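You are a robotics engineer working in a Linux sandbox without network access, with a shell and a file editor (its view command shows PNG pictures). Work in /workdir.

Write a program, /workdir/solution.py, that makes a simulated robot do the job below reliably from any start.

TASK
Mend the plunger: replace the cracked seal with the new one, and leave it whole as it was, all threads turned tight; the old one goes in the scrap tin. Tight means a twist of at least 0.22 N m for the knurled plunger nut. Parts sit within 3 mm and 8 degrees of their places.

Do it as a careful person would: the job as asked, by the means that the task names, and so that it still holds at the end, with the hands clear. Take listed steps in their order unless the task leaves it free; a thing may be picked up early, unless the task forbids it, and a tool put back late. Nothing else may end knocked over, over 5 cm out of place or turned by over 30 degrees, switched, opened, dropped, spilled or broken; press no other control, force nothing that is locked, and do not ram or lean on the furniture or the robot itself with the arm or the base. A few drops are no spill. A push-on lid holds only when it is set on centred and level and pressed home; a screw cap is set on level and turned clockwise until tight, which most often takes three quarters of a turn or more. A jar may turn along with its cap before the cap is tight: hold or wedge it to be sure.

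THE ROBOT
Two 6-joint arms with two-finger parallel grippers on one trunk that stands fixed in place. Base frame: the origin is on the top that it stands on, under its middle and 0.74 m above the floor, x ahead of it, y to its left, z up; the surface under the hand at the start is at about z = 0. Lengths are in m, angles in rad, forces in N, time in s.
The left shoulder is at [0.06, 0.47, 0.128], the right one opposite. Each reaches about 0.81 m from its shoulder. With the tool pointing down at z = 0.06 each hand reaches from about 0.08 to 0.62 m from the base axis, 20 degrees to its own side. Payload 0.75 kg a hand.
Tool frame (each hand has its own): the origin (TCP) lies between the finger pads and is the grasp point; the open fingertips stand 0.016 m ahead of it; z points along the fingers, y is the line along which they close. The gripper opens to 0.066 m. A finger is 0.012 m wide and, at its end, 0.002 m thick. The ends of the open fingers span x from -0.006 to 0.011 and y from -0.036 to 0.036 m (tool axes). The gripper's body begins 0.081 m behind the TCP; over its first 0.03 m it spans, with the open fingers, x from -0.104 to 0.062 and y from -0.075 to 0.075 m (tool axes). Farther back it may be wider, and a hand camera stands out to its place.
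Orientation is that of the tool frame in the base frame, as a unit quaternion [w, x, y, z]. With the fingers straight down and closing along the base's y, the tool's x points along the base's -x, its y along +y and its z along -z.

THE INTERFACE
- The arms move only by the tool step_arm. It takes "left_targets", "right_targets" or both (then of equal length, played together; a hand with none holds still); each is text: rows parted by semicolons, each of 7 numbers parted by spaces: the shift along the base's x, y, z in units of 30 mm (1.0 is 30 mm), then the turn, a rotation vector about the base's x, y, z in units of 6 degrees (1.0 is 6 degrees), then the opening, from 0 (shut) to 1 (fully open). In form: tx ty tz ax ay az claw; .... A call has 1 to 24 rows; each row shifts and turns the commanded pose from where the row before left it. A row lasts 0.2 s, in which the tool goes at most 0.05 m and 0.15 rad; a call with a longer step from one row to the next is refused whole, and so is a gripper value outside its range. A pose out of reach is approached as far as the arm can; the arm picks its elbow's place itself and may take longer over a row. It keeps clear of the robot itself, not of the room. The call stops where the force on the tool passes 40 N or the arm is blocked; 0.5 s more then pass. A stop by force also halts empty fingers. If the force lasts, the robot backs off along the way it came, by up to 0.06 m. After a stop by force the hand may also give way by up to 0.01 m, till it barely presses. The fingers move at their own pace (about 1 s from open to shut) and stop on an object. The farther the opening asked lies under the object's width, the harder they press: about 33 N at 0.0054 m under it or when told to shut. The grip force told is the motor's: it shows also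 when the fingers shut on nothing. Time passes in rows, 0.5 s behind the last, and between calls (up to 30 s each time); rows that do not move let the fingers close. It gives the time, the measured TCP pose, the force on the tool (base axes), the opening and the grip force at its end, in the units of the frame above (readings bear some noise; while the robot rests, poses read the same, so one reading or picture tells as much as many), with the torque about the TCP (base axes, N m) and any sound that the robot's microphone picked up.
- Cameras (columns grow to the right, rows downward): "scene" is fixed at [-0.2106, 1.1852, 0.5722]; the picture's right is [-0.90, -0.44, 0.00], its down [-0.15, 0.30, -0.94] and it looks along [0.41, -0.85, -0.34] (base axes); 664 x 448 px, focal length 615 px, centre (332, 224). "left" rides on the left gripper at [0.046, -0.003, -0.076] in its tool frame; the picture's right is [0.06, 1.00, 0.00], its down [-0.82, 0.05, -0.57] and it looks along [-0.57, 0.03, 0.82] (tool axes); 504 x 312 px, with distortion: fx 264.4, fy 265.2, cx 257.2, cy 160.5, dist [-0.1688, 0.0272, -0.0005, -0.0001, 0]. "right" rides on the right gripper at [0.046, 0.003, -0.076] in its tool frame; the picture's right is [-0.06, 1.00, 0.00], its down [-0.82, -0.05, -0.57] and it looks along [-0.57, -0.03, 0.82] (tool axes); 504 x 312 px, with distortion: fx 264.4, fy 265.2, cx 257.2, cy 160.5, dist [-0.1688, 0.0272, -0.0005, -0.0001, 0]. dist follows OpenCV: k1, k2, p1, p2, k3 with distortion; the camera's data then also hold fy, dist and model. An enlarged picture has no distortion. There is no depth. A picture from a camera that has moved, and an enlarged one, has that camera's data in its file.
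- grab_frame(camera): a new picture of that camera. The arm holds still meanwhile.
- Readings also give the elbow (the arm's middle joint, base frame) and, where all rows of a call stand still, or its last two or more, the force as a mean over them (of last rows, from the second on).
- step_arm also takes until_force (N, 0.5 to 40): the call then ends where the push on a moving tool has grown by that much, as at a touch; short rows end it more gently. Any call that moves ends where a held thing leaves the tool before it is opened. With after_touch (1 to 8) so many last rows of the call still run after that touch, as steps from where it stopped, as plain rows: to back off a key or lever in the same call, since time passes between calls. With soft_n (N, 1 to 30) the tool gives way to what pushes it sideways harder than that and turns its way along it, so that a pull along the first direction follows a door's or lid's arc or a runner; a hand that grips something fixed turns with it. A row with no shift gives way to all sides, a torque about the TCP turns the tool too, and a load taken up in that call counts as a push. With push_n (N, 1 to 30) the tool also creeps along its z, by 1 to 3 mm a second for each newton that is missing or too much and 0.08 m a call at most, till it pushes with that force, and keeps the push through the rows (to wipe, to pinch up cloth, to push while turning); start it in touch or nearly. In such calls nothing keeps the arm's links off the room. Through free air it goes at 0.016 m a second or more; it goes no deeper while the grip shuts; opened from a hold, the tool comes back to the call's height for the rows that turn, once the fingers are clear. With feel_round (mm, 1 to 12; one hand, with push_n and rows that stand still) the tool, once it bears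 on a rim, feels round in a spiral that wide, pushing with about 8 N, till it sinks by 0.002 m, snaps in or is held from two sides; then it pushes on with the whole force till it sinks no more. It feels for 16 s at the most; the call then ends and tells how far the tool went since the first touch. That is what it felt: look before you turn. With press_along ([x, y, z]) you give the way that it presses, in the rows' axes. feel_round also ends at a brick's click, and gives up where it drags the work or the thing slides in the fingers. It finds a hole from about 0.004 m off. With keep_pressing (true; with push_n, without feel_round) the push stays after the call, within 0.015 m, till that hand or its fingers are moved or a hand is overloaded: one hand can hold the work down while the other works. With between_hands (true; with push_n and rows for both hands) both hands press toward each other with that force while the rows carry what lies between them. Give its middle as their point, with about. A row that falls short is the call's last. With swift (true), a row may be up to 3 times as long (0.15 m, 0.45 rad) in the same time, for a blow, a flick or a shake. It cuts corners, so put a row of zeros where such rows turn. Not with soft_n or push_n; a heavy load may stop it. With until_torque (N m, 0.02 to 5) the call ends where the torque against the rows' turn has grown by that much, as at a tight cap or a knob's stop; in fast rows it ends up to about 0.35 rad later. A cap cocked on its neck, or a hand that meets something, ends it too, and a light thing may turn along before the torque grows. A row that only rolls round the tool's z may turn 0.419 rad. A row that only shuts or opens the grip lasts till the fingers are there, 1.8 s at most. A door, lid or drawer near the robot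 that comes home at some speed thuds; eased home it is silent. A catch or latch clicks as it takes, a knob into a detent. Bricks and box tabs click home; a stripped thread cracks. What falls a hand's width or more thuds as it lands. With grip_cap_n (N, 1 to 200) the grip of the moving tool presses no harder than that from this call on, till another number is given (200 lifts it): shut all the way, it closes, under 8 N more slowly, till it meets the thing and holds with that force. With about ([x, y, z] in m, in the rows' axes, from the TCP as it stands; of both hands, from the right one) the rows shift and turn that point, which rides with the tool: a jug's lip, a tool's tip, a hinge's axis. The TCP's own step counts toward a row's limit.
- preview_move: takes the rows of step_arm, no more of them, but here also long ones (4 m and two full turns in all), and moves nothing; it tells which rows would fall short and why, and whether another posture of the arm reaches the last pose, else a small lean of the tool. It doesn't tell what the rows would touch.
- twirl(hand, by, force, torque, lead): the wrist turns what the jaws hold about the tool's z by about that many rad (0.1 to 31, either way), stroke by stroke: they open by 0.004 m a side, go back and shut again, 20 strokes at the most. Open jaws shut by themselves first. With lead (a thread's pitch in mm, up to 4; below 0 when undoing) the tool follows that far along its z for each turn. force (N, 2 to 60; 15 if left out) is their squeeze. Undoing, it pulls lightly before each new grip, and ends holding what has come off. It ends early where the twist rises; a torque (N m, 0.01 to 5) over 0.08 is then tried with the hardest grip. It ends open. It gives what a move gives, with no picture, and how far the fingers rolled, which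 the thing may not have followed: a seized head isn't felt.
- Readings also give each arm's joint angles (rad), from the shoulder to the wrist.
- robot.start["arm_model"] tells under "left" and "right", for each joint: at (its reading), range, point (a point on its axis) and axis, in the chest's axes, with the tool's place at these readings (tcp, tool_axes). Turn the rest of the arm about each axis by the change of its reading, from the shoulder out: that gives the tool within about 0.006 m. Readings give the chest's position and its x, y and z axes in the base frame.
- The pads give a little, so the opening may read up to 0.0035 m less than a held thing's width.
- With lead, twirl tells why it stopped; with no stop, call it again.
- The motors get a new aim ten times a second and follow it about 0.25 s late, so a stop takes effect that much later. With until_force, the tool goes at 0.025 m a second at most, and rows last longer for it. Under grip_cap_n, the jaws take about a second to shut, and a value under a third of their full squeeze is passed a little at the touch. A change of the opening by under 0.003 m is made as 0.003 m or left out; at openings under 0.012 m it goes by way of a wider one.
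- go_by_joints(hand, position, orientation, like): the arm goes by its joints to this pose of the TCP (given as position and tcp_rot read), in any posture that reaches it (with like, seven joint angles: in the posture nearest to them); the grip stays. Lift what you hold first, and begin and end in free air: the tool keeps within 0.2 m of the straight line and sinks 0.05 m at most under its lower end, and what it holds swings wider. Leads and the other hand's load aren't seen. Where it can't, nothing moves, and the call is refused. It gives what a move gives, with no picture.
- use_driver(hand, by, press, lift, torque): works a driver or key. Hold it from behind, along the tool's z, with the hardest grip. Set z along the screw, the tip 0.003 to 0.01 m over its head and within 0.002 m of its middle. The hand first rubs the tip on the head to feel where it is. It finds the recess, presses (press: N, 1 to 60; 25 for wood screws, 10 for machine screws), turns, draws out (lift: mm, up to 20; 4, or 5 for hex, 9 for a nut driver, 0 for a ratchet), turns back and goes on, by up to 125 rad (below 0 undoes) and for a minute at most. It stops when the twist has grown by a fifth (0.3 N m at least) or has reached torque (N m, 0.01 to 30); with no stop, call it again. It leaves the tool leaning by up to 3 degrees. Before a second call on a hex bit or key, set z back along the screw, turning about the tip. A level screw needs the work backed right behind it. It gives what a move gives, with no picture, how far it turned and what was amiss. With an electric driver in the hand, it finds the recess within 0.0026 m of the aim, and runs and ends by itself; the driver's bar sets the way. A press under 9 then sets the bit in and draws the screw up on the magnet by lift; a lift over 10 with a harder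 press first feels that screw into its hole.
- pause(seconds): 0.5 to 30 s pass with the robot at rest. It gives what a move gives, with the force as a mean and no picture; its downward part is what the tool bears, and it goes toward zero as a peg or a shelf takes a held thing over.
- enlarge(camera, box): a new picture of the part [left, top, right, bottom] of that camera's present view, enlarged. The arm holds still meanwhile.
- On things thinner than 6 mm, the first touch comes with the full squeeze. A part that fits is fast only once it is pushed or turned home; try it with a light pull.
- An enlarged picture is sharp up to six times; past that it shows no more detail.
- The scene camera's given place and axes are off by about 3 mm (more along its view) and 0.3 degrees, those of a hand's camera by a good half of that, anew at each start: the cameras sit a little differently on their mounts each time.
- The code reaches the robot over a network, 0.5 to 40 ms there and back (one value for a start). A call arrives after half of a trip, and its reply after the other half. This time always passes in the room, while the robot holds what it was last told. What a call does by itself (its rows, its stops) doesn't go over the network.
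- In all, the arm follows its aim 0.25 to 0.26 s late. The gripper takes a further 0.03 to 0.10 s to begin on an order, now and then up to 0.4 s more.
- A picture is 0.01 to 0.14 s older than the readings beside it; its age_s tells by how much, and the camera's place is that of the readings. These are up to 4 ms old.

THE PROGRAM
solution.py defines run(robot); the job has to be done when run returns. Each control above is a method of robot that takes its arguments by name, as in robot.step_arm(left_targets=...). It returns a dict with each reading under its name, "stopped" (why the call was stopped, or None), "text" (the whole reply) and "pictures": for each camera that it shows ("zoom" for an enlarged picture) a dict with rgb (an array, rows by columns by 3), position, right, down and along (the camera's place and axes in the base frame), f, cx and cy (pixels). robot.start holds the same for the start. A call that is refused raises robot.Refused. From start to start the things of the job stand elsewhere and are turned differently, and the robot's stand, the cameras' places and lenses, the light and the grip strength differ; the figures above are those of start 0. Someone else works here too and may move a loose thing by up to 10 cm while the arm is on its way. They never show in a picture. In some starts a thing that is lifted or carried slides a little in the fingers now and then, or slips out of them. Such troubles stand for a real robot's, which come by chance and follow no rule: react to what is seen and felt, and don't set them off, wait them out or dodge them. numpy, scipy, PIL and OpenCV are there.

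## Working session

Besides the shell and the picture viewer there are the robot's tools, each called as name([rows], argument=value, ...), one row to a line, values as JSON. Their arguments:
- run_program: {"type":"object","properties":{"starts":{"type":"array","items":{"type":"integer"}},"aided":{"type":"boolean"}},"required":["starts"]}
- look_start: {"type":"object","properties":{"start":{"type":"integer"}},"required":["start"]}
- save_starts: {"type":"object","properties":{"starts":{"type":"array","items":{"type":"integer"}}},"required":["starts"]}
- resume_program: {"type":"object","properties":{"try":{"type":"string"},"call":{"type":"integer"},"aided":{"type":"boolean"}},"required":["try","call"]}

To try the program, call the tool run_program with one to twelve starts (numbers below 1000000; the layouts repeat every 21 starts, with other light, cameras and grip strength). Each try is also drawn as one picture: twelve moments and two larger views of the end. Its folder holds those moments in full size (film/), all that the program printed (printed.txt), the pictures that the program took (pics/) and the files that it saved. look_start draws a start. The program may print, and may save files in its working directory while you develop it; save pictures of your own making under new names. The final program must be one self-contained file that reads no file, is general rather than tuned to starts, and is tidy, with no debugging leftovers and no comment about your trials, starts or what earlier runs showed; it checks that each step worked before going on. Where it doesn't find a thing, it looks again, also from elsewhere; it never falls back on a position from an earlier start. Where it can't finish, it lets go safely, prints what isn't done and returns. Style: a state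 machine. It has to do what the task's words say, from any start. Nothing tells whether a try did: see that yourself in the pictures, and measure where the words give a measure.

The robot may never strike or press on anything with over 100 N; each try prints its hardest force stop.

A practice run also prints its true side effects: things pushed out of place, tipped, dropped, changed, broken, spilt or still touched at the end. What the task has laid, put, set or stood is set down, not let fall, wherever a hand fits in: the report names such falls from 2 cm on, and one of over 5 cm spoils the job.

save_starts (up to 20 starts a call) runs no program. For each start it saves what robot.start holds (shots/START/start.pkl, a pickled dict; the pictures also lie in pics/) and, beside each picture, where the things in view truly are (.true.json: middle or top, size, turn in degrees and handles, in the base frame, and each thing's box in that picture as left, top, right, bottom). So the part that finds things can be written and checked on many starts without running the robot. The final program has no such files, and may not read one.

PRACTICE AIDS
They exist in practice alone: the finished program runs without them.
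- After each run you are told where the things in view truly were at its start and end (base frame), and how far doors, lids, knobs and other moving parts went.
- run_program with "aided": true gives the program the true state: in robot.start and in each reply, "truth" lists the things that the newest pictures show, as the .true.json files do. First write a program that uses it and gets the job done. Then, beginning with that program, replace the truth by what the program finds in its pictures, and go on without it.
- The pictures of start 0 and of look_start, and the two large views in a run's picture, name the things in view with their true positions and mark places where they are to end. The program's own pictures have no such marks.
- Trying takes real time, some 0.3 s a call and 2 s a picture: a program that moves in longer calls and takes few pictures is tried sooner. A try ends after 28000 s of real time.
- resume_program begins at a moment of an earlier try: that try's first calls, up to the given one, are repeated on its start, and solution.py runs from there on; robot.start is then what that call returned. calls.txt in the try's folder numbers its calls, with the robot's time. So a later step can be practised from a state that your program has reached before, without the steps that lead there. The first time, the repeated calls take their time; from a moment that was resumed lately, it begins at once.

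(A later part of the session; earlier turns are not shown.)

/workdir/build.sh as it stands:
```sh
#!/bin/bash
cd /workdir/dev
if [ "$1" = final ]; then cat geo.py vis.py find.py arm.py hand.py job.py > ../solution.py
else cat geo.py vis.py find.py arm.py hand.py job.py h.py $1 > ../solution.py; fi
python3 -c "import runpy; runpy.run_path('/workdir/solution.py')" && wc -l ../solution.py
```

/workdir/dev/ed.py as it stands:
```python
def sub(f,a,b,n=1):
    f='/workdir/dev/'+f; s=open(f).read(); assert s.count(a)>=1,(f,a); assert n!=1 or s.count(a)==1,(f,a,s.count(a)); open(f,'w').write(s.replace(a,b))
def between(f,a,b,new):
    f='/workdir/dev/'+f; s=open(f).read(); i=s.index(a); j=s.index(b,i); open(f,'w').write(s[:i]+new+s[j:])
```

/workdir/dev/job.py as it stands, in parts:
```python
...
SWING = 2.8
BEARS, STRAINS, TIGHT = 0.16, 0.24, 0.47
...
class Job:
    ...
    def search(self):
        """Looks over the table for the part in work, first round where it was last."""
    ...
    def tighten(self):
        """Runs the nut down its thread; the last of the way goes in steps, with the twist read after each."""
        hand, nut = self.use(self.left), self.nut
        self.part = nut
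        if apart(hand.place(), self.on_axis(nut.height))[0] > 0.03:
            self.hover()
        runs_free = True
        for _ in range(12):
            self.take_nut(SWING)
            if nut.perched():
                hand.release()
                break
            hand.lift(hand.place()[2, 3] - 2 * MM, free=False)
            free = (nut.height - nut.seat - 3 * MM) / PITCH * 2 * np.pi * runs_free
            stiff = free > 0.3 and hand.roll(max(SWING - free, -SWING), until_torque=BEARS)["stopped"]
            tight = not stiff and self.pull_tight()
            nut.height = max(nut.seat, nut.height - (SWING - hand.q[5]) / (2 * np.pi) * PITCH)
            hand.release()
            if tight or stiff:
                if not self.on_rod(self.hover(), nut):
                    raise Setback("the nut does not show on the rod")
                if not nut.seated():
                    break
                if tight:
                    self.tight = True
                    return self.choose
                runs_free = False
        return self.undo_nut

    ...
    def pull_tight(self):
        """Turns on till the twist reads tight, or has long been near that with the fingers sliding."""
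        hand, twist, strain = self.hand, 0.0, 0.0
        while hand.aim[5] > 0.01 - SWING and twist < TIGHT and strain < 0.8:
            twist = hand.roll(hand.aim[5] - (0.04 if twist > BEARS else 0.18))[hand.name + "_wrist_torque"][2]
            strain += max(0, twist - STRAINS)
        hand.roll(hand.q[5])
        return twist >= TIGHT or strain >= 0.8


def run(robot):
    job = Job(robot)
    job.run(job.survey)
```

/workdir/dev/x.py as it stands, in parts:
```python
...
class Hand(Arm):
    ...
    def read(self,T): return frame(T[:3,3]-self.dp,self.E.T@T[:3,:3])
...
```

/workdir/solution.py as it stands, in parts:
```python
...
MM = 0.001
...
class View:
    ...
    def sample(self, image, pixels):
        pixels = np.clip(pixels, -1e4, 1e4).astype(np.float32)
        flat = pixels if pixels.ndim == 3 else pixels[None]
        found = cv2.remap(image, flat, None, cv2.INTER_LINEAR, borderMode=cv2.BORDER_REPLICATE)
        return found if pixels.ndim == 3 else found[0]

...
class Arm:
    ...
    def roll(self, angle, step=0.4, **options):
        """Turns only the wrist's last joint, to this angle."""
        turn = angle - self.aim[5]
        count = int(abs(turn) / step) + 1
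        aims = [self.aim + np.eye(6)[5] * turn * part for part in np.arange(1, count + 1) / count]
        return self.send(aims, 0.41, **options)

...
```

```bash
cd /workdir && awk -F'[][ ]' '$2>=350 && $2<=384' runs/054_start11/out.txt | cut -c1-170; awk -F'[][ ]' '$2>=358 && $2<=383' runs/054_start11/moves.txt | cut -c1-150; ls runs/054_start11 runs/054_start11/film
```

```text
[350 426s]    roll 1.25 T 0.21 [382.4 147.5 131.4]
[351 427s]    roll 1.21 T 0.19 [382.3 147.6 131.4]
[352 428s]    roll 1.17 T 0.18 [382.3 147.8 131.4]
[353 429s]    roll 1.13 T 0.15 [382.2 148.1 131.5]
[354 430s]    roll 0.95 T 0.2 [382.5 148.6 131.6]
[355 430s]    roll 0.91 T 0.13 [382.4 148.9 131.6]
[356 431s]    roll 0.73 T 0.19 [382.8 149.5 131.5]
[357 432s]    roll 0.69 T 0.18 [382.9 149.7 131.6]
[358 432s]    roll 0.65 T 0.16 [383.  149.9 131.6]
[359 433s]    roll 0.47 T 0.11 [383.8 150.8 131.9]
[360 434s]    roll 0.28 T 0.09 [384.4 151.5 132.2]
[361 435s]    roll 0.1 T 0.09 [385.8 152.6 131.9]
[362 436s]    roll -0.08 T 0.06 [387.7 153.7 132. ]
[363 436s]    roll -0.26 T 0.07 [391.4 154.7 131.4]
[364 437s]    roll -0.44 T 0.07 [392.2 155.1 131.6]
[365 438s]    roll -0.61 T 0.13 [393.2 155.3 131.6]
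[366 439s]    roll -0.79 T 0.09 [394.2 155.6 131.7]
[367 439s]    roll -0.98 T 0.13 [395.4 155.6 131.7]
[368 440s]    roll -1.16 T 0.08 [396.3 155.3 132.1]
[369 441s]    roll -1.33 T 0.13 [396.8 155.  132. ]
[370 442s]    roll -1.52 T 0.13 [397.2 154.7 132.3]
[371 442s]    roll -1.7 T 0.11 [397.8 154.3 132.6]
[372 443s]    roll -1.88 T 0.11 [397.9 153.8 133. ]
[373 444s]    roll -2.05 T 0.13 [397.6 153.6 133.7]
[374 445s]    roll -2.24 T 0.06 [397.4 152.6 134.6]
[375 446s]    roll -2.42 T 0.05 [397.  151.8 134.5]
[376 446s]    roll -2.6 T 0.03 [396.4 151.3 134.6]
[377 447s]    roll -2.78 T 0.03 [396.  150.5 134.9]
[378 448s]    roll -2.96 T 0.1 [395.5 149.4 134.7]
[379 448s]    roll -2.96 T 0.01 [395.5 149.3 134.7]
[379 448s]    pull_tight False
[379 448s]    release nut [394.2 150.  120.5] t2/122 lead [12.2 -3.1  0.7  4.8 19.4  7.6]
[383 454s]    sight True s0.69/354 [393.9 148.8] rise -2.1 [-2.3  0.8 -0.2]  stand[396, 150, 65]
[383 454s]    on_rod nut True [  0.3  -0.6 116.1] s0.83/146
[358 432s] roll l rows 1 [383.  149.9 133.5] q[0.76, 0.34, 0.0, 1.43, 0.05, 1.35, 0.65] F[-3.2  2.2  4.4] gap 31.5 trim[ -3.5  -3.2  -0.4   2.4 -10.1 
[359 433s] roll l rows 1 [383.8 150.8 133.8] q[0.76, 0.34, 0.0, 1.43, 0.05, 1.35, 0.47] F[-4.6  6.   1.6] gap 31.5 trim[ -3.5  -3.2  -0.4   2.4 -10.1 
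[360 434s] roll l rows 1 [384.4 151.5 134.1] q[0.75, 0.34, 0.0, 1.43, 0.05, 1.35, 0.28] F[-6.   6.8 -0.7] gap 31.5 trim[ -3.5  -3.2  -0.4   2.4 -10.1 
[361 435s] roll l rows 1 [385.8 152.6 133.8] q[0.75, 0.34, 0.0, 1.43, 0.05, 1.35, 0.1] F[-6.2  8.1 -0.2] gap 31.5 trim[ -3.5  -3.2  -0.4   2.4 -10.1  
[362 436s] roll l rows 1 [387.7 153.7 133.9] q[0.75, 0.34, 0.0, 1.43, 0.04, 1.35, -0.08] F[-6.4 10.3 -0.1] gap 31.5 trim[ -3.5  -3.2  -0.4   2.4 -10.1
[363 436s] roll l rows 1 [391.4 154.7 133.3] q[0.74, 0.34, 0.0, 1.43, 0.04, 1.34, -0.26] F[0.  5.4 0.2] gap 31.5 trim[ -3.5  -3.2  -0.4   2.4 -10.1  -
[364 437s] roll l rows 1 [392.2 155.1 133.5] q[0.74, 0.34, 0.0, 1.43, 0.04, 1.33, -0.44] F[ 2.5  4.9 -0.5] gap 31.5 trim[ -3.5  -3.2  -0.4   2.4 -10.1
[365 438s] roll l rows 1 [393.2 155.3 133.5] q[0.74, 0.34, 0.0, 1.43, 0.04, 1.33, -0.61] F[-4.4 11.  -6.1] gap 31.5 trim[ -3.5  -3.2  -0.4   2.4 -10.1
[366 439s] roll l rows 1 [394.2 155.6 133.6] q[0.74, 0.34, 0.0, 1.43, 0.04, 1.33, -0.79] F[-0.2  9.  -4.6] gap 31.8 trim[ -3.5  -3.2  -0.4   2.4 -10.1
[367 439s] roll l rows 1 [395.4 155.6 133.6] q[0.74, 0.34, 0.0, 1.43, 0.04, 1.32, -0.98] F[5.2 3.7 0.2] gap 31.8 trim[ -3.5  -3.2  -0.4   2.4 -10.1  -
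[368 440s] roll l rows 1 [396.3 155.3 134. ] q[0.74, 0.34, 0.0, 1.43, 0.04, 1.32, -1.16] F[-2.   9.6 -8.7] gap 31.8 trim[ -3.5  -3.2  -0.4   2.4 -10.1
[369 441s] roll l rows 1 [396.8 155.  133.9] q[0.74, 0.34, 0.0, 1.43, 0.04, 1.32, -1.33] F[ 3.   6.2 -5.1] gap 31.8 trim[ -3.5  -3.2  -0.4   2.4 -10.1
[370 442s] roll l rows 1 [397.2 154.7 134.2] q[0.74, 0.34, 0.0, 1.43, 0.04, 1.32, -1.52] F[-3.3  9.5 -9.8] gap 31.8 trim[ -3.5  -3.2  -0.4   2.4 -10.1
[371 442s] roll l rows 1 [397.8 154.3 134.5] q[0.74, 0.34, 0.0, 1.43, 0.04, 1.32, -1.7] F[-2.1 10.7 -9.8] gap 31.8 trim[ -3.5  -3.2  -0.4   2.4 -10.1 
[372 443s] roll l rows 1 [397.9 153.8 134.9] q[0.74, 0.34, 0.0, 1.42, 0.04, 1.32, -1.88] F[ -3.    9.4 -10. ] gap 31.8 trim[ -3.5  -3.2  -0.4   2.4 -1
[373 444s] roll l rows 1 [397.6 153.6 135.6] q[0.74, 0.34, 0.0, 1.42, 0.04, 1.32, -2.05] F[ -5.1  11.6 -16.7] gap 31.8 trim[ -3.5  -3.2  -0.4   2.4 -1
[374 445s] roll l rows 1 [397.4 152.6 136.5] q[0.74, 0.34, 0.0, 1.42, 0.04, 1.32, -2.24] F[ -1.1   8.3 -14. ] gap 31.5 trim[ -3.5  -3.2  -0.4   2.4 -1
[375 446s] roll l rows 1 [397.  151.8 136.4] q[0.74, 0.34, 0.0, 1.42, 0.04, 1.32, -2.42] F[ -1.    6.3 -13.5] gap 31.5 trim[ -3.5  -3.2  -0.4   2.4 -1
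[376 446s] roll l rows 1 [396.4 151.3 136.5] q[0.74, 0.34, 0.0, 1.42, 0.04, 1.32, -2.6] F[  3.7   3.4 -10.1] gap 31.5 trim[ -3.5  -3.2  -0.4   2.4 -10
[377 447s] roll l rows 1 [396.  150.5 136.8] q[0.74, 0.34, 0.0, 1.42, 0.05, 1.32, -2.78] F[ 6.8 -0.7 -8.7] gap 31.5 trim[ -3.5  -3.2  -0.4   2.4 -10.1
[378 448s] roll l rows 1 [395.5 149.4 136.6] q[0.74, 0.34, 0.0, 1.42, 0.05, 1.32, -2.96] F[ 6.1 -0.9 -9.6] gap 31.5 trim[ -3.5  -3.2  -0.4   2.4 -10.1
[379 448s] roll l rows 1 [395.5 149.3 136.6] q[0.74, 0.34, 0.0, 1.42, 0.05, 1.32, -2.96] F[  4.9   0.2 -10.3] gap 31.5 trim[ -3.5  -3.2  -0.4   2.4 -1
[380 449s] grip l rows 1 [390.8 146.6 136.9] q[0.75, 0.34, 0.0, 1.42, 0.05, 1.33, -2.96] F[ 1.5  0.8 -3. ] gap 42.7 trim[ -3.5  -3.2  -0.4   2.4 -10.1
[381 450s] grip l rows 1 [390.4 146.3 137.1] q[0.75, 0.34, 0.0, 1.42, 0.05, 1.33, -2.96] F[ 5.9 -3.7 -1. ] gap 49.7 trim[ -3.5  -3.2  -0.4   2.4 -10.1
[382 454s] roll l rows 15 [389.5 146.9 137.1] q[0.75, 0.34, 0.0, 1.42, 0.05, 1.33, 2.79] F[-3.5  3.8 -5. ] gap 49.7 trim[ -3.5  -3.2  -0.4   2.4 -10.1
runs/054_start11:
calls.txt
ck.pkl
film
film.png
log.pkl
moves.txt
out.txt
pics
printed.txt
solution.py
start.pkl

runs/054_start11/film:
00_0s.png
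01_29s.png
02_50s.png
03_77s.png
04_101s.png
05_128s.png
06_170s.png
07_215s.png
08_269s.png
09_334s.png
10_413s.png
11_506s.png
```

View /workdir/runs/054_start11/film.png

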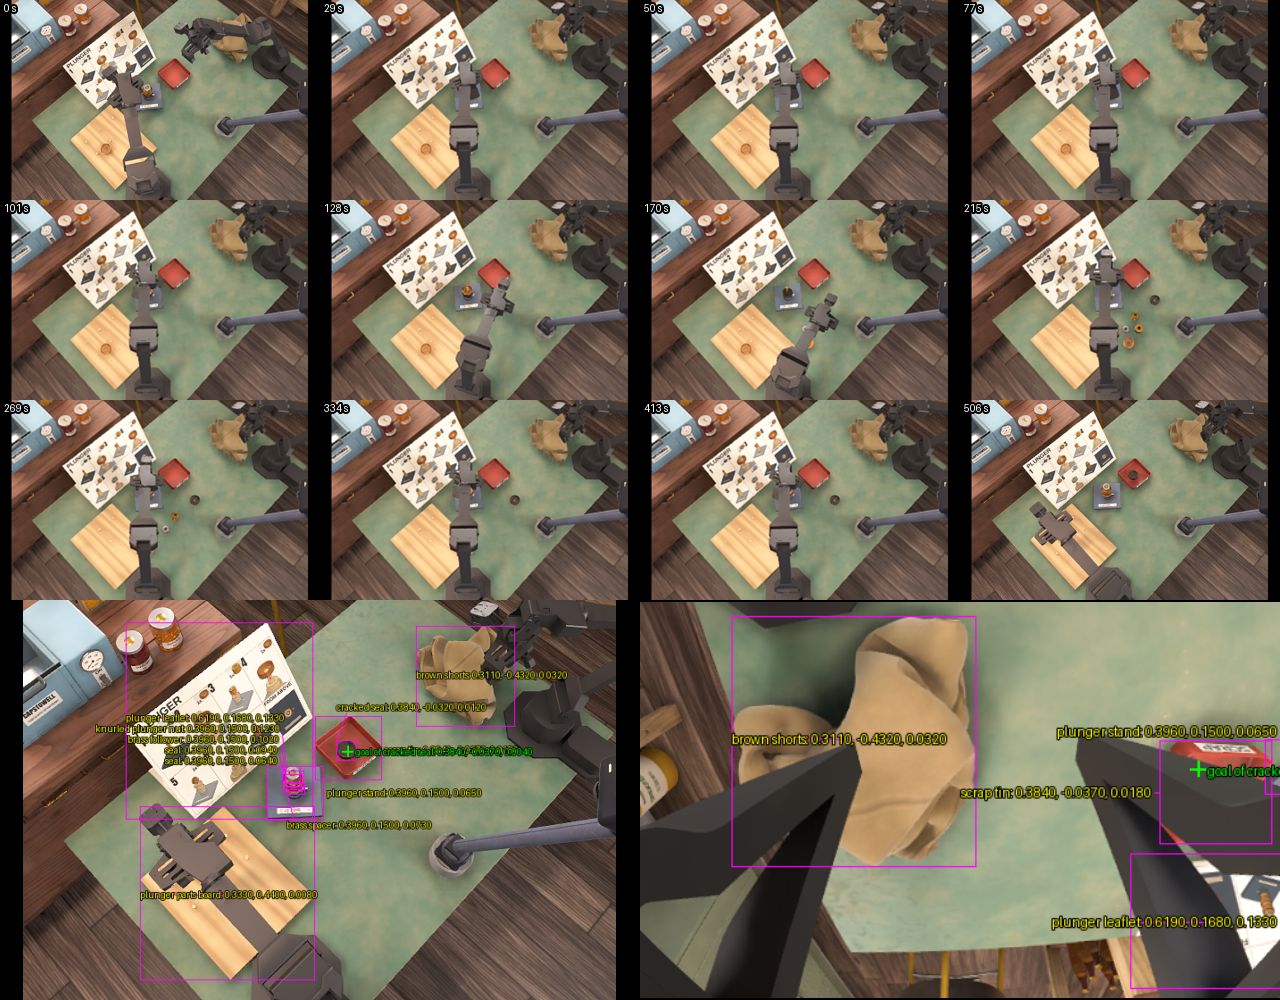

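```bash
cd /workdir && awk -F'[][ ]' '($2>=325 && $2<=350) || ($2>=383 && $2<=410)' runs/054_start11/out.txt | cut -c1-150; echo; awk -F'[][ ]' '($2>=335 && $2<=356)' runs/054_start625713/out.txt | cut -c1-150
```

```text
[328 409s]    sight True s0.71/366 [387.5 148.9] rise -1.9 [-2.4  0.9 -0.2]  stand[389, 151, 65]
[328 409s]    on_rod nut True [  0.1  -0.4 117.8] s0.82/147
[330 411s]    settle [-1.4 -0.1  2.1] -> [-0.1  0.3  0.5] 2
[331 412s]    take nut [-2.   0.  13.8] p1 0.0325 32.7
[333 413s]    roll 2.63 T 0.09 [388.7 145.8 131.8]
[334 414s]    roll 2.44 T 0.05 [387.8 145.3 131.6]
[335 415s]    roll 2.27 T 0.07 [387.  145.  131.8]
[336 416s]    roll 2.09 T 0.11 [385.9 144.9 131.7]
[337 416s]    roll 1.91 T 0.17 [384.9 145.  131.8]
[338 417s]    roll 1.87 T 0.18 [384.7 145.  131.8]
[339 418s]    roll 1.83 T 0.21 [384.5 145.1 131.8]
[340 419s]    roll 1.79 T 0.17 [384.4 145.3 131.5]
[341 419s]    roll 1.75 T 0.23 [384.2 145.5 131.5]
[342 420s]    roll 1.71 T 0.22 [384.  145.6 131.5]
[343 421s]    roll 1.67 T 0.19 [383.8 145.7 131.6]
[344 422s]    roll 1.63 T 0.21 [383.6 145.9 131.6]
[345 422s]    roll 1.59 T 0.17 [383.4 146.  131.6]
[346 423s]    roll 1.55 T 0.15 [383.3 146.2 131.5]
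[347 424s]    roll 1.37 T 0.18 [382.5 146.9 131.4]
[348 425s]    roll 1.34 T 0.2 [382.4 147.1 131.4]
[349 426s]    roll 1.29 T 0.17 [382.4 147.3 131.4]
[350 426s]    roll 1.25 T 0.21 [382.4 147.5 131.4]
[383 454s]    sight True s0.69/354 [393.9 148.8] rise -2.1 [-2.3  0.8 -0.2]  stand[396, 150, 65]
[383 454s]    on_rod nut True [  0.3  -0.6 116.1] s0.83/146
[387 457s]    settle [-0.9  0.1 -1.5] -> [-0.4 -0.5  0.5] 3
[388 458s]    take nut [ 2.   0.  13.1] p-1 0.0329 33.2
[390 460s]    roll 2.61 T 0.09 [394.  150.2 129.1]
[391 461s]    roll 2.44 T 0.06 [394.1 150.2 129. ]
[392 461s]    roll 2.26 T 0.04 [394.3 150.2 129. ]
[393 462s]    roll 2.08 T 0.05 [394.4 150.  128.8]
[394 463s]    roll 1.9 T 0.0 [394.6 149.9 128.8]
[395 464s]    roll 1.71 T 0.02 [394.8 149.8 128.7]
[396 464s]    roll 1.53 T 0.06 [394.9 149.7 128.6]
[397 465s]    roll 1.36 T 0.11 [395.1 149.9 128.3]
[398 466s]    roll 1.18 T 0.05 [395.  149.7 128.1]
[399 467s]    roll 1.01 T 0.31 [395.2 149.6 127.8]
[400 468s]    roll 0.97 T 0.38 [395.2 149.5 127.8]
[401 468s]    roll 0.93 T 0.4 [395.3 149.5 127.9]
[402 469s]    roll 0.9 T 0.49 [395.3 149.4 127.9]
[403 470s]    roll 0.9 T -0.12 [395.3 149.4 127.8]
[403 470s]    pull_tight True
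[403 470s]    release nut [393.4 149.1 114.6] t1/18 lead [ 1.1 15.2  5.8 -1.7  5.5 10.6]
[408 474s]    sight True s0.78/348 [394.7 149.8] rise -1.2 [-2.6  0.7 -0.2]  stand[396, 150, 65]
[408 474s]    on_rod nut True [ -0.8   0.5 116.4] s0.78/146
[408 474s] FETCH cracked seal

[338 388s]    sight True s0.88/403 [392.7  60.6] rise -0.7 [-0.1  0.1  0. ]  stand[393, 61, 65]
[338 388s]    on_rod nut True [ -0.3   0.2 121.9] s0.90/147
[345 393s]    settle [ 1.   0.9 -4. ] -> [-0.5 -0.3 -2. ] 7
[346 394s]    take nut [ 2.4  0.  15.8] p-0 0.0331 33.3
[348 399s]    roll -2.79 T 0.04 [387.   60.7 136.6]
[349 400s]    roll -2.79 T -0.02 [387.   60.7 136.6]
[349 400s]    pull_tight False
[349 400s]    release nut [389.   59.4 120.7] t0/42 lead [-6.8 -8.2  2.8 -8.  -6.2  8.8]
[353 405s]    sight True s0.87/377 [388.9  59.6] rise -0.9 [0.  0.1 0. ]  stand[389, 60, 65]
[353 405s]    on_rod nut True [ -0.2   0.1 120.1] s0.92/147
```

```bash
cd /workdir && cat > /tmp/strokes.py <<'E'
import sys,glob,re,numpy as np
for d in sorted(sum((glob.glob('/workdir/runs/'+a+'_*') for a in sys.argv[1:]),[])):
    try: L=open(d+'/out.txt').read().split('\n')
    except: continue
    on=False; cur=[]; out=[]; hold=None
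    for l in L:
        m=re.match(r'\[(\d+) (\d+)s\] ([A-Z_]+) ',l)
        if m: on=m[3]=='TIGHTEN'
        if not on: continue
        if 'take nut' in l: cur=[]
        m=re.search(r'roll ([-\d.]+) T ([-\d.]+) \[(.*)\]',l)
        if m: cur.append([float(m[1]),float(m[2])]+[float(x) for x in m[3].split()])
        if 'pull_tight' in l and len(cur)>2:
            a=np.array(cur); dr=np.linalg.norm(a[:,2:4]-a[0,2:4],axis=1)
            b=np.nonzero(a[:,1]>0.16)[0]
            out.append(f"{l.split()[-1][0]} n{len(a)} Tmax{a[:,1].max():.2f} drift{dr.max():.1f}"+(f" bears@{a[b[0],0]:.1f}..{a[-1,0]:.1f} d2 {np.linalg.norm(a[b[0]:,2:4]-a[b[0],2:4],axis=1).max():.1f}" if len(b) else ''))
    print(d.split('/')[-1],' | '.join(out))
E
python3 /tmp/strokes.py 054 053 039 037
```

```text
037_start15 F n25 Tmax0.12 drift1.9 | T n29 Tmax0.48 drift3.2 bears@-1.3..-1.5 d2 0.3
037_start16 F n21 Tmax0.10 drift5.2 | T n31 Tmax0.47 drift1.6 bears@-1.7..-1.9 d2 0.1
037_start18 F n25 Tmax0.13 drift1.1 | T n30 Tmax0.55 drift0.4 bears@-1.5..-1.7 d2 0.2
037_start5 F n29 Tmax0.09 drift0.8 | T n36 Tmax0.58 drift1.2 bears@-1.3..-1.9 d2 0.4
037_start7 F n22 Tmax0.09 drift2.0 | T n34 Tmax0.52 drift1.7 bears@-1.5..-2.0 d2 1.8
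037_start9 F n25 Tmax0.09 drift0.4 | T n32 Tmax0.48 drift1.3 bears@-1.3..-1.6 d2 0.6
039_start403899 F n25 Tmax0.12 drift0.6 | T n31 Tmax0.48 drift1.9 bears@-1.5..-1.7 d2 0.2
039_start527282 F n24 Tmax0.08 drift0.6 | T n30 Tmax0.46 drift2.6 bears@-1.5..-1.7 d2 0.4
039_start625713 F n27 Tmax0.10 drift3.2 | T n32 Tmax0.49 drift1.9 bears@-1.1..-1.6 d2 2.9
053_start1 F n10 Tmax0.11 drift1.1 | T n29 Tmax0.48 drift1.5 bears@-1.4..-1.5 d2 0.0
053_start11 F n33 Tmax0.12 drift1.4 | T n29 Tmax0.48 drift1.0 bears@-1.2..-1.5 d2 0.6
053_start13 F n21 Tmax0.10 drift2.1 | T n31 Tmax0.47 drift0.5 bears@-1.7..-1.9 d2 0.4
053_start140 F n23 Tmax0.11 drift1.2 | T n32 Tmax0.54 drift0.7 bears@-1.7..-1.9 d2 0.5
053_start2 F n20 Tmax0.09 drift2.0 | T n29 Tmax0.47 drift3.6 bears@-1.3..-1.5 d2 0.4
053_start278115 F n17 Tmax0.07 drift1.7 | T n32 Tmax0.48 drift0.3 bears@-2.4..-2.5 d2 0.3
053_start3 F n29 Tmax0.13 drift0.5 | T n33 Tmax0.51 drift1.8 bears@-1.5..-2.0 d2 1.5
053_start4 F n24 Tmax0.11 drift0.6 | T n29 Tmax0.48 drift1.9 bears@-1.3..-1.5 d2 1.0
053_start403899 F n4 Tmax0.08 drift0.2 | T n30 Tmax0.51 drift1.1 bears@-1.5..-1.7 d2 0.3
053_start5 F n26 Tmax0.14 drift1.7 | T n32 Tmax0.48 drift1.7 bears@-1.5..-1.9 d2 1.8
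053_start625713 F n28 Tmax0.14 drift4.0 | T n31 Tmax0.47 drift0.1 bears@-1.3..-1.6 d2 0.0
053_start9 F n20 Tmax0.13 drift0.9 | T n28 Tmax0.49 drift0.7 bears@-1.5..-1.6 d2 0.1
054_start1 F n28 Tmax0.11 drift1.8 | T n30 Tmax0.51 drift1.2 bears@-1.7..-1.8 d2 0.7
054_start11 F n7 Tmax0.06 drift0.8 | F n47 Tmax0.23 drift12.5 bears@1.9..-3.0 d2 15.9 | T n14 Tmax0.49 drift1.5 bears@1.0..0.9 d2 0.2
054_start13 F n24 Tmax0.13 drift1.2 | T n30 Tmax0.47 drift0.4 bears@-1.5..-1.7 d2 0.6
054_start140 F n23 Tmax0.09 drift1.6 | T n28 Tmax0.51 drift2.4 bears@-1.7..-1.8 d2 0.1
054_start2 F n22 Tmax0.10 drift4.2 | T n29 Tmax0.52 drift3.0 bears@-1.3..-1.5 d2 0.4
054_start278115 F n22 Tmax0.10 drift2.5 | T n33 Tmax0.49 drift3.0 bears@-1.5..-2.0 d2 0.9
054_start3 F n23 Tmax0.10 drift1.8 | T n32 Tmax0.52 drift0.9 bears@-2.0..-2.2 d2 0.2
054_start4 F n4 Tmax0.09 drift0.5 | F n28 Tmax0.11 drift0.6 | T n29 Tmax0.50 drift1.0 bears@-1.3..-1.5 d2 0.2
054_start403899 F n19 Tmax0.10 drift0.4 | T n33 Tmax0.47 drift1.8 bears@-2.4..-2.5 d2 0.4
054_start5 F n19 Tmax0.10 drift2.1 | T n31 Tmax0.48 drift3.6 bears@-1.5..-1.7 d2 0.4
054_start625713 F n30 Tmax0.10 drift1.7 | T n30 Tmax0.54 drift0.4 bears@-1.3..-1.6 d2 0.1
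054_start9 F n24 Tmax0.12 drift1.1 | T n30 Tmax0.57 drift2.1 bears@-1.5..-1.7 d2 0.1
```

```bash
cd /workdir && python3 - <<'E'
import sys; sys.path.insert(0,'dev')
from ed import sub
sub('job.py','''        """Turns on till the twist reads tight, or has long been near that with the fingers sliding."""
        hand, twist, strain = self.hand, 0.0, 0.0
        while hand.aim[5] > 0.01 - SWING and twist < TIGHT and strain < 0.8:
            twist = hand.roll(hand.aim[5] - (0.04 if twist > BEARS else 0.18))[hand.name + "_wrist_torque"][2]
            strain += max(0, twist - STRAINS)
''','''        """Turns on till the twist reads tight, or has long been near that with the fingers sliding.

        It ends early where the hand is drawn aside: the grip is then off the nut's middle.
        """
        hand, start = self.hand, self.hand.pose
        twist = strain = aside = 0.0
        while hand.aim[5] > 0.01 - SWING and twist < TIGHT and strain < 0.8 and aside < 5 * MM:
            twist = hand.roll(hand.aim[5] - (0.04 if twist > BEARS else 0.18))[hand.name + "_wrist_torque"][2]
            strain += max(0, twist - STRAINS)
            aside = np.linalg.norm((hand.pose - start)[:2, 3])
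''')
sub('job.py','''        runs_free = True
        for _ in range(12):
''','''        runs_free = True
        for _ in range(16):
''')
E
./build.sh final && cp solution.py keep/sol_055_final.py && awk 'length>120' solution.py | wc -l && python3 -m pyflakes solution.py 2>&1 | head; diff keep/sol_038_final.py solution.py
python3 - <<'E'
import os,random,re
used={int(re.search(r'start(\d+)',n)[1]) for n in os.listdir('/workdir/runs') if 'start' in n}
used|={int(n) for n in os.listdir('/workdir/shots') if n.isdigit()}
first=[180572, 506092, 281779, 829045, 43404, 968297, 297285, 456052, 598233, 832849, 951827, 73895]
print([s for s in first if s in used],sorted(s%21 for s in first))
random.seed(77); lay=[l for l in range(21) if l not in {s%21 for s in first}]+random.sample(range(21),21)+random.sample(range(21),6)
out=[]
for l in lay:
    while True:
        s=21*random.randrange(500,47000)+l
        if s not in used: break
    out.append(s)
for i in range(0,len(out),12): print(out[i:i+12])
E
```

```text
1793 ../solution.py
0
python3.13: No module named pyflakes
1207c1207
<         for _ in range(12):
---
>         for _ in range(16):
1708a1709
>         """Presses the load over the rod's end, and twists it to and fro where it catches there."""
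1712,1714c1713,1717
<             if self.foot()[2] < ROD_TOP - 4 * MM:
<                 return True
<         return False
---
>             for angle in hand.aim[5] + np.array([0.25, -0.25, 0]):
>                 if self.foot()[2] < ROD_TOP - 4 * MM:
>                     return True
>                 hand.roll(angle)
>         return self.foot()[2] < ROD_TOP - 4 * MM
1729a1733
>         self.nut.height = NUT_FREE
1731c1735
<         stopped = hand.roll(-SWING, 0.3, until_torque=0.15)["stopped"]
---
>         jammed = "torque" in str(hand.roll(-SWING, 0.3, until_torque=0.15)["stopped"])
1738c1742
<         taken = seen and straight and not slid and not stopped and off[2] < 0.6 * MM
---
>         taken = seen and straight and not slid and not jammed and off[2] < 0.6 * MM
1741a1746
>             taken = not slid and not self.nut_comes_off()
1772,1774c1777,1783
<         """Turns on till the twist reads tight, or has long been near that with the fingers sliding."""
<         hand, twist, strain = self.hand, 0.0, 0.0
<         while hand.aim[5] > 0.01 - SWING and twist < TIGHT and strain < 0.8:
---
>         """Turns on till the twist reads tight, or has long been near that with the fingers sliding.
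> 
>         It ends early where the hand is drawn aside: the grip is then off the nut's middle.
>         """
>         hand, start = self.hand, self.hand.pose
>         twist = strain = aside = 0.0
>         while hand.aim[5] > 0.01 - SWING and twist < TIGHT and strain < 0.8 and aside < 5 * MM:
1776a1786
>             aside = np.linalg.norm((hand.pose - start)[:2, 3])
[] [1, 2, 6, 7, 8, 9, 10, 13, 14, 16, 17, 18]
[745374, 656862, 292597, 320969, 274313, 109422, 121920, 285934, 970073, 781334, 612811, 829800]
[979741, 751965, 115503, 147907, 984056, 302336, 463122, 131286, 141122, 804459, 645267, 119695]
[750887, 157051, 384739, 622601, 873500, 770260, 177686, 494140, 739534, 88098, 566603, 812183]
```

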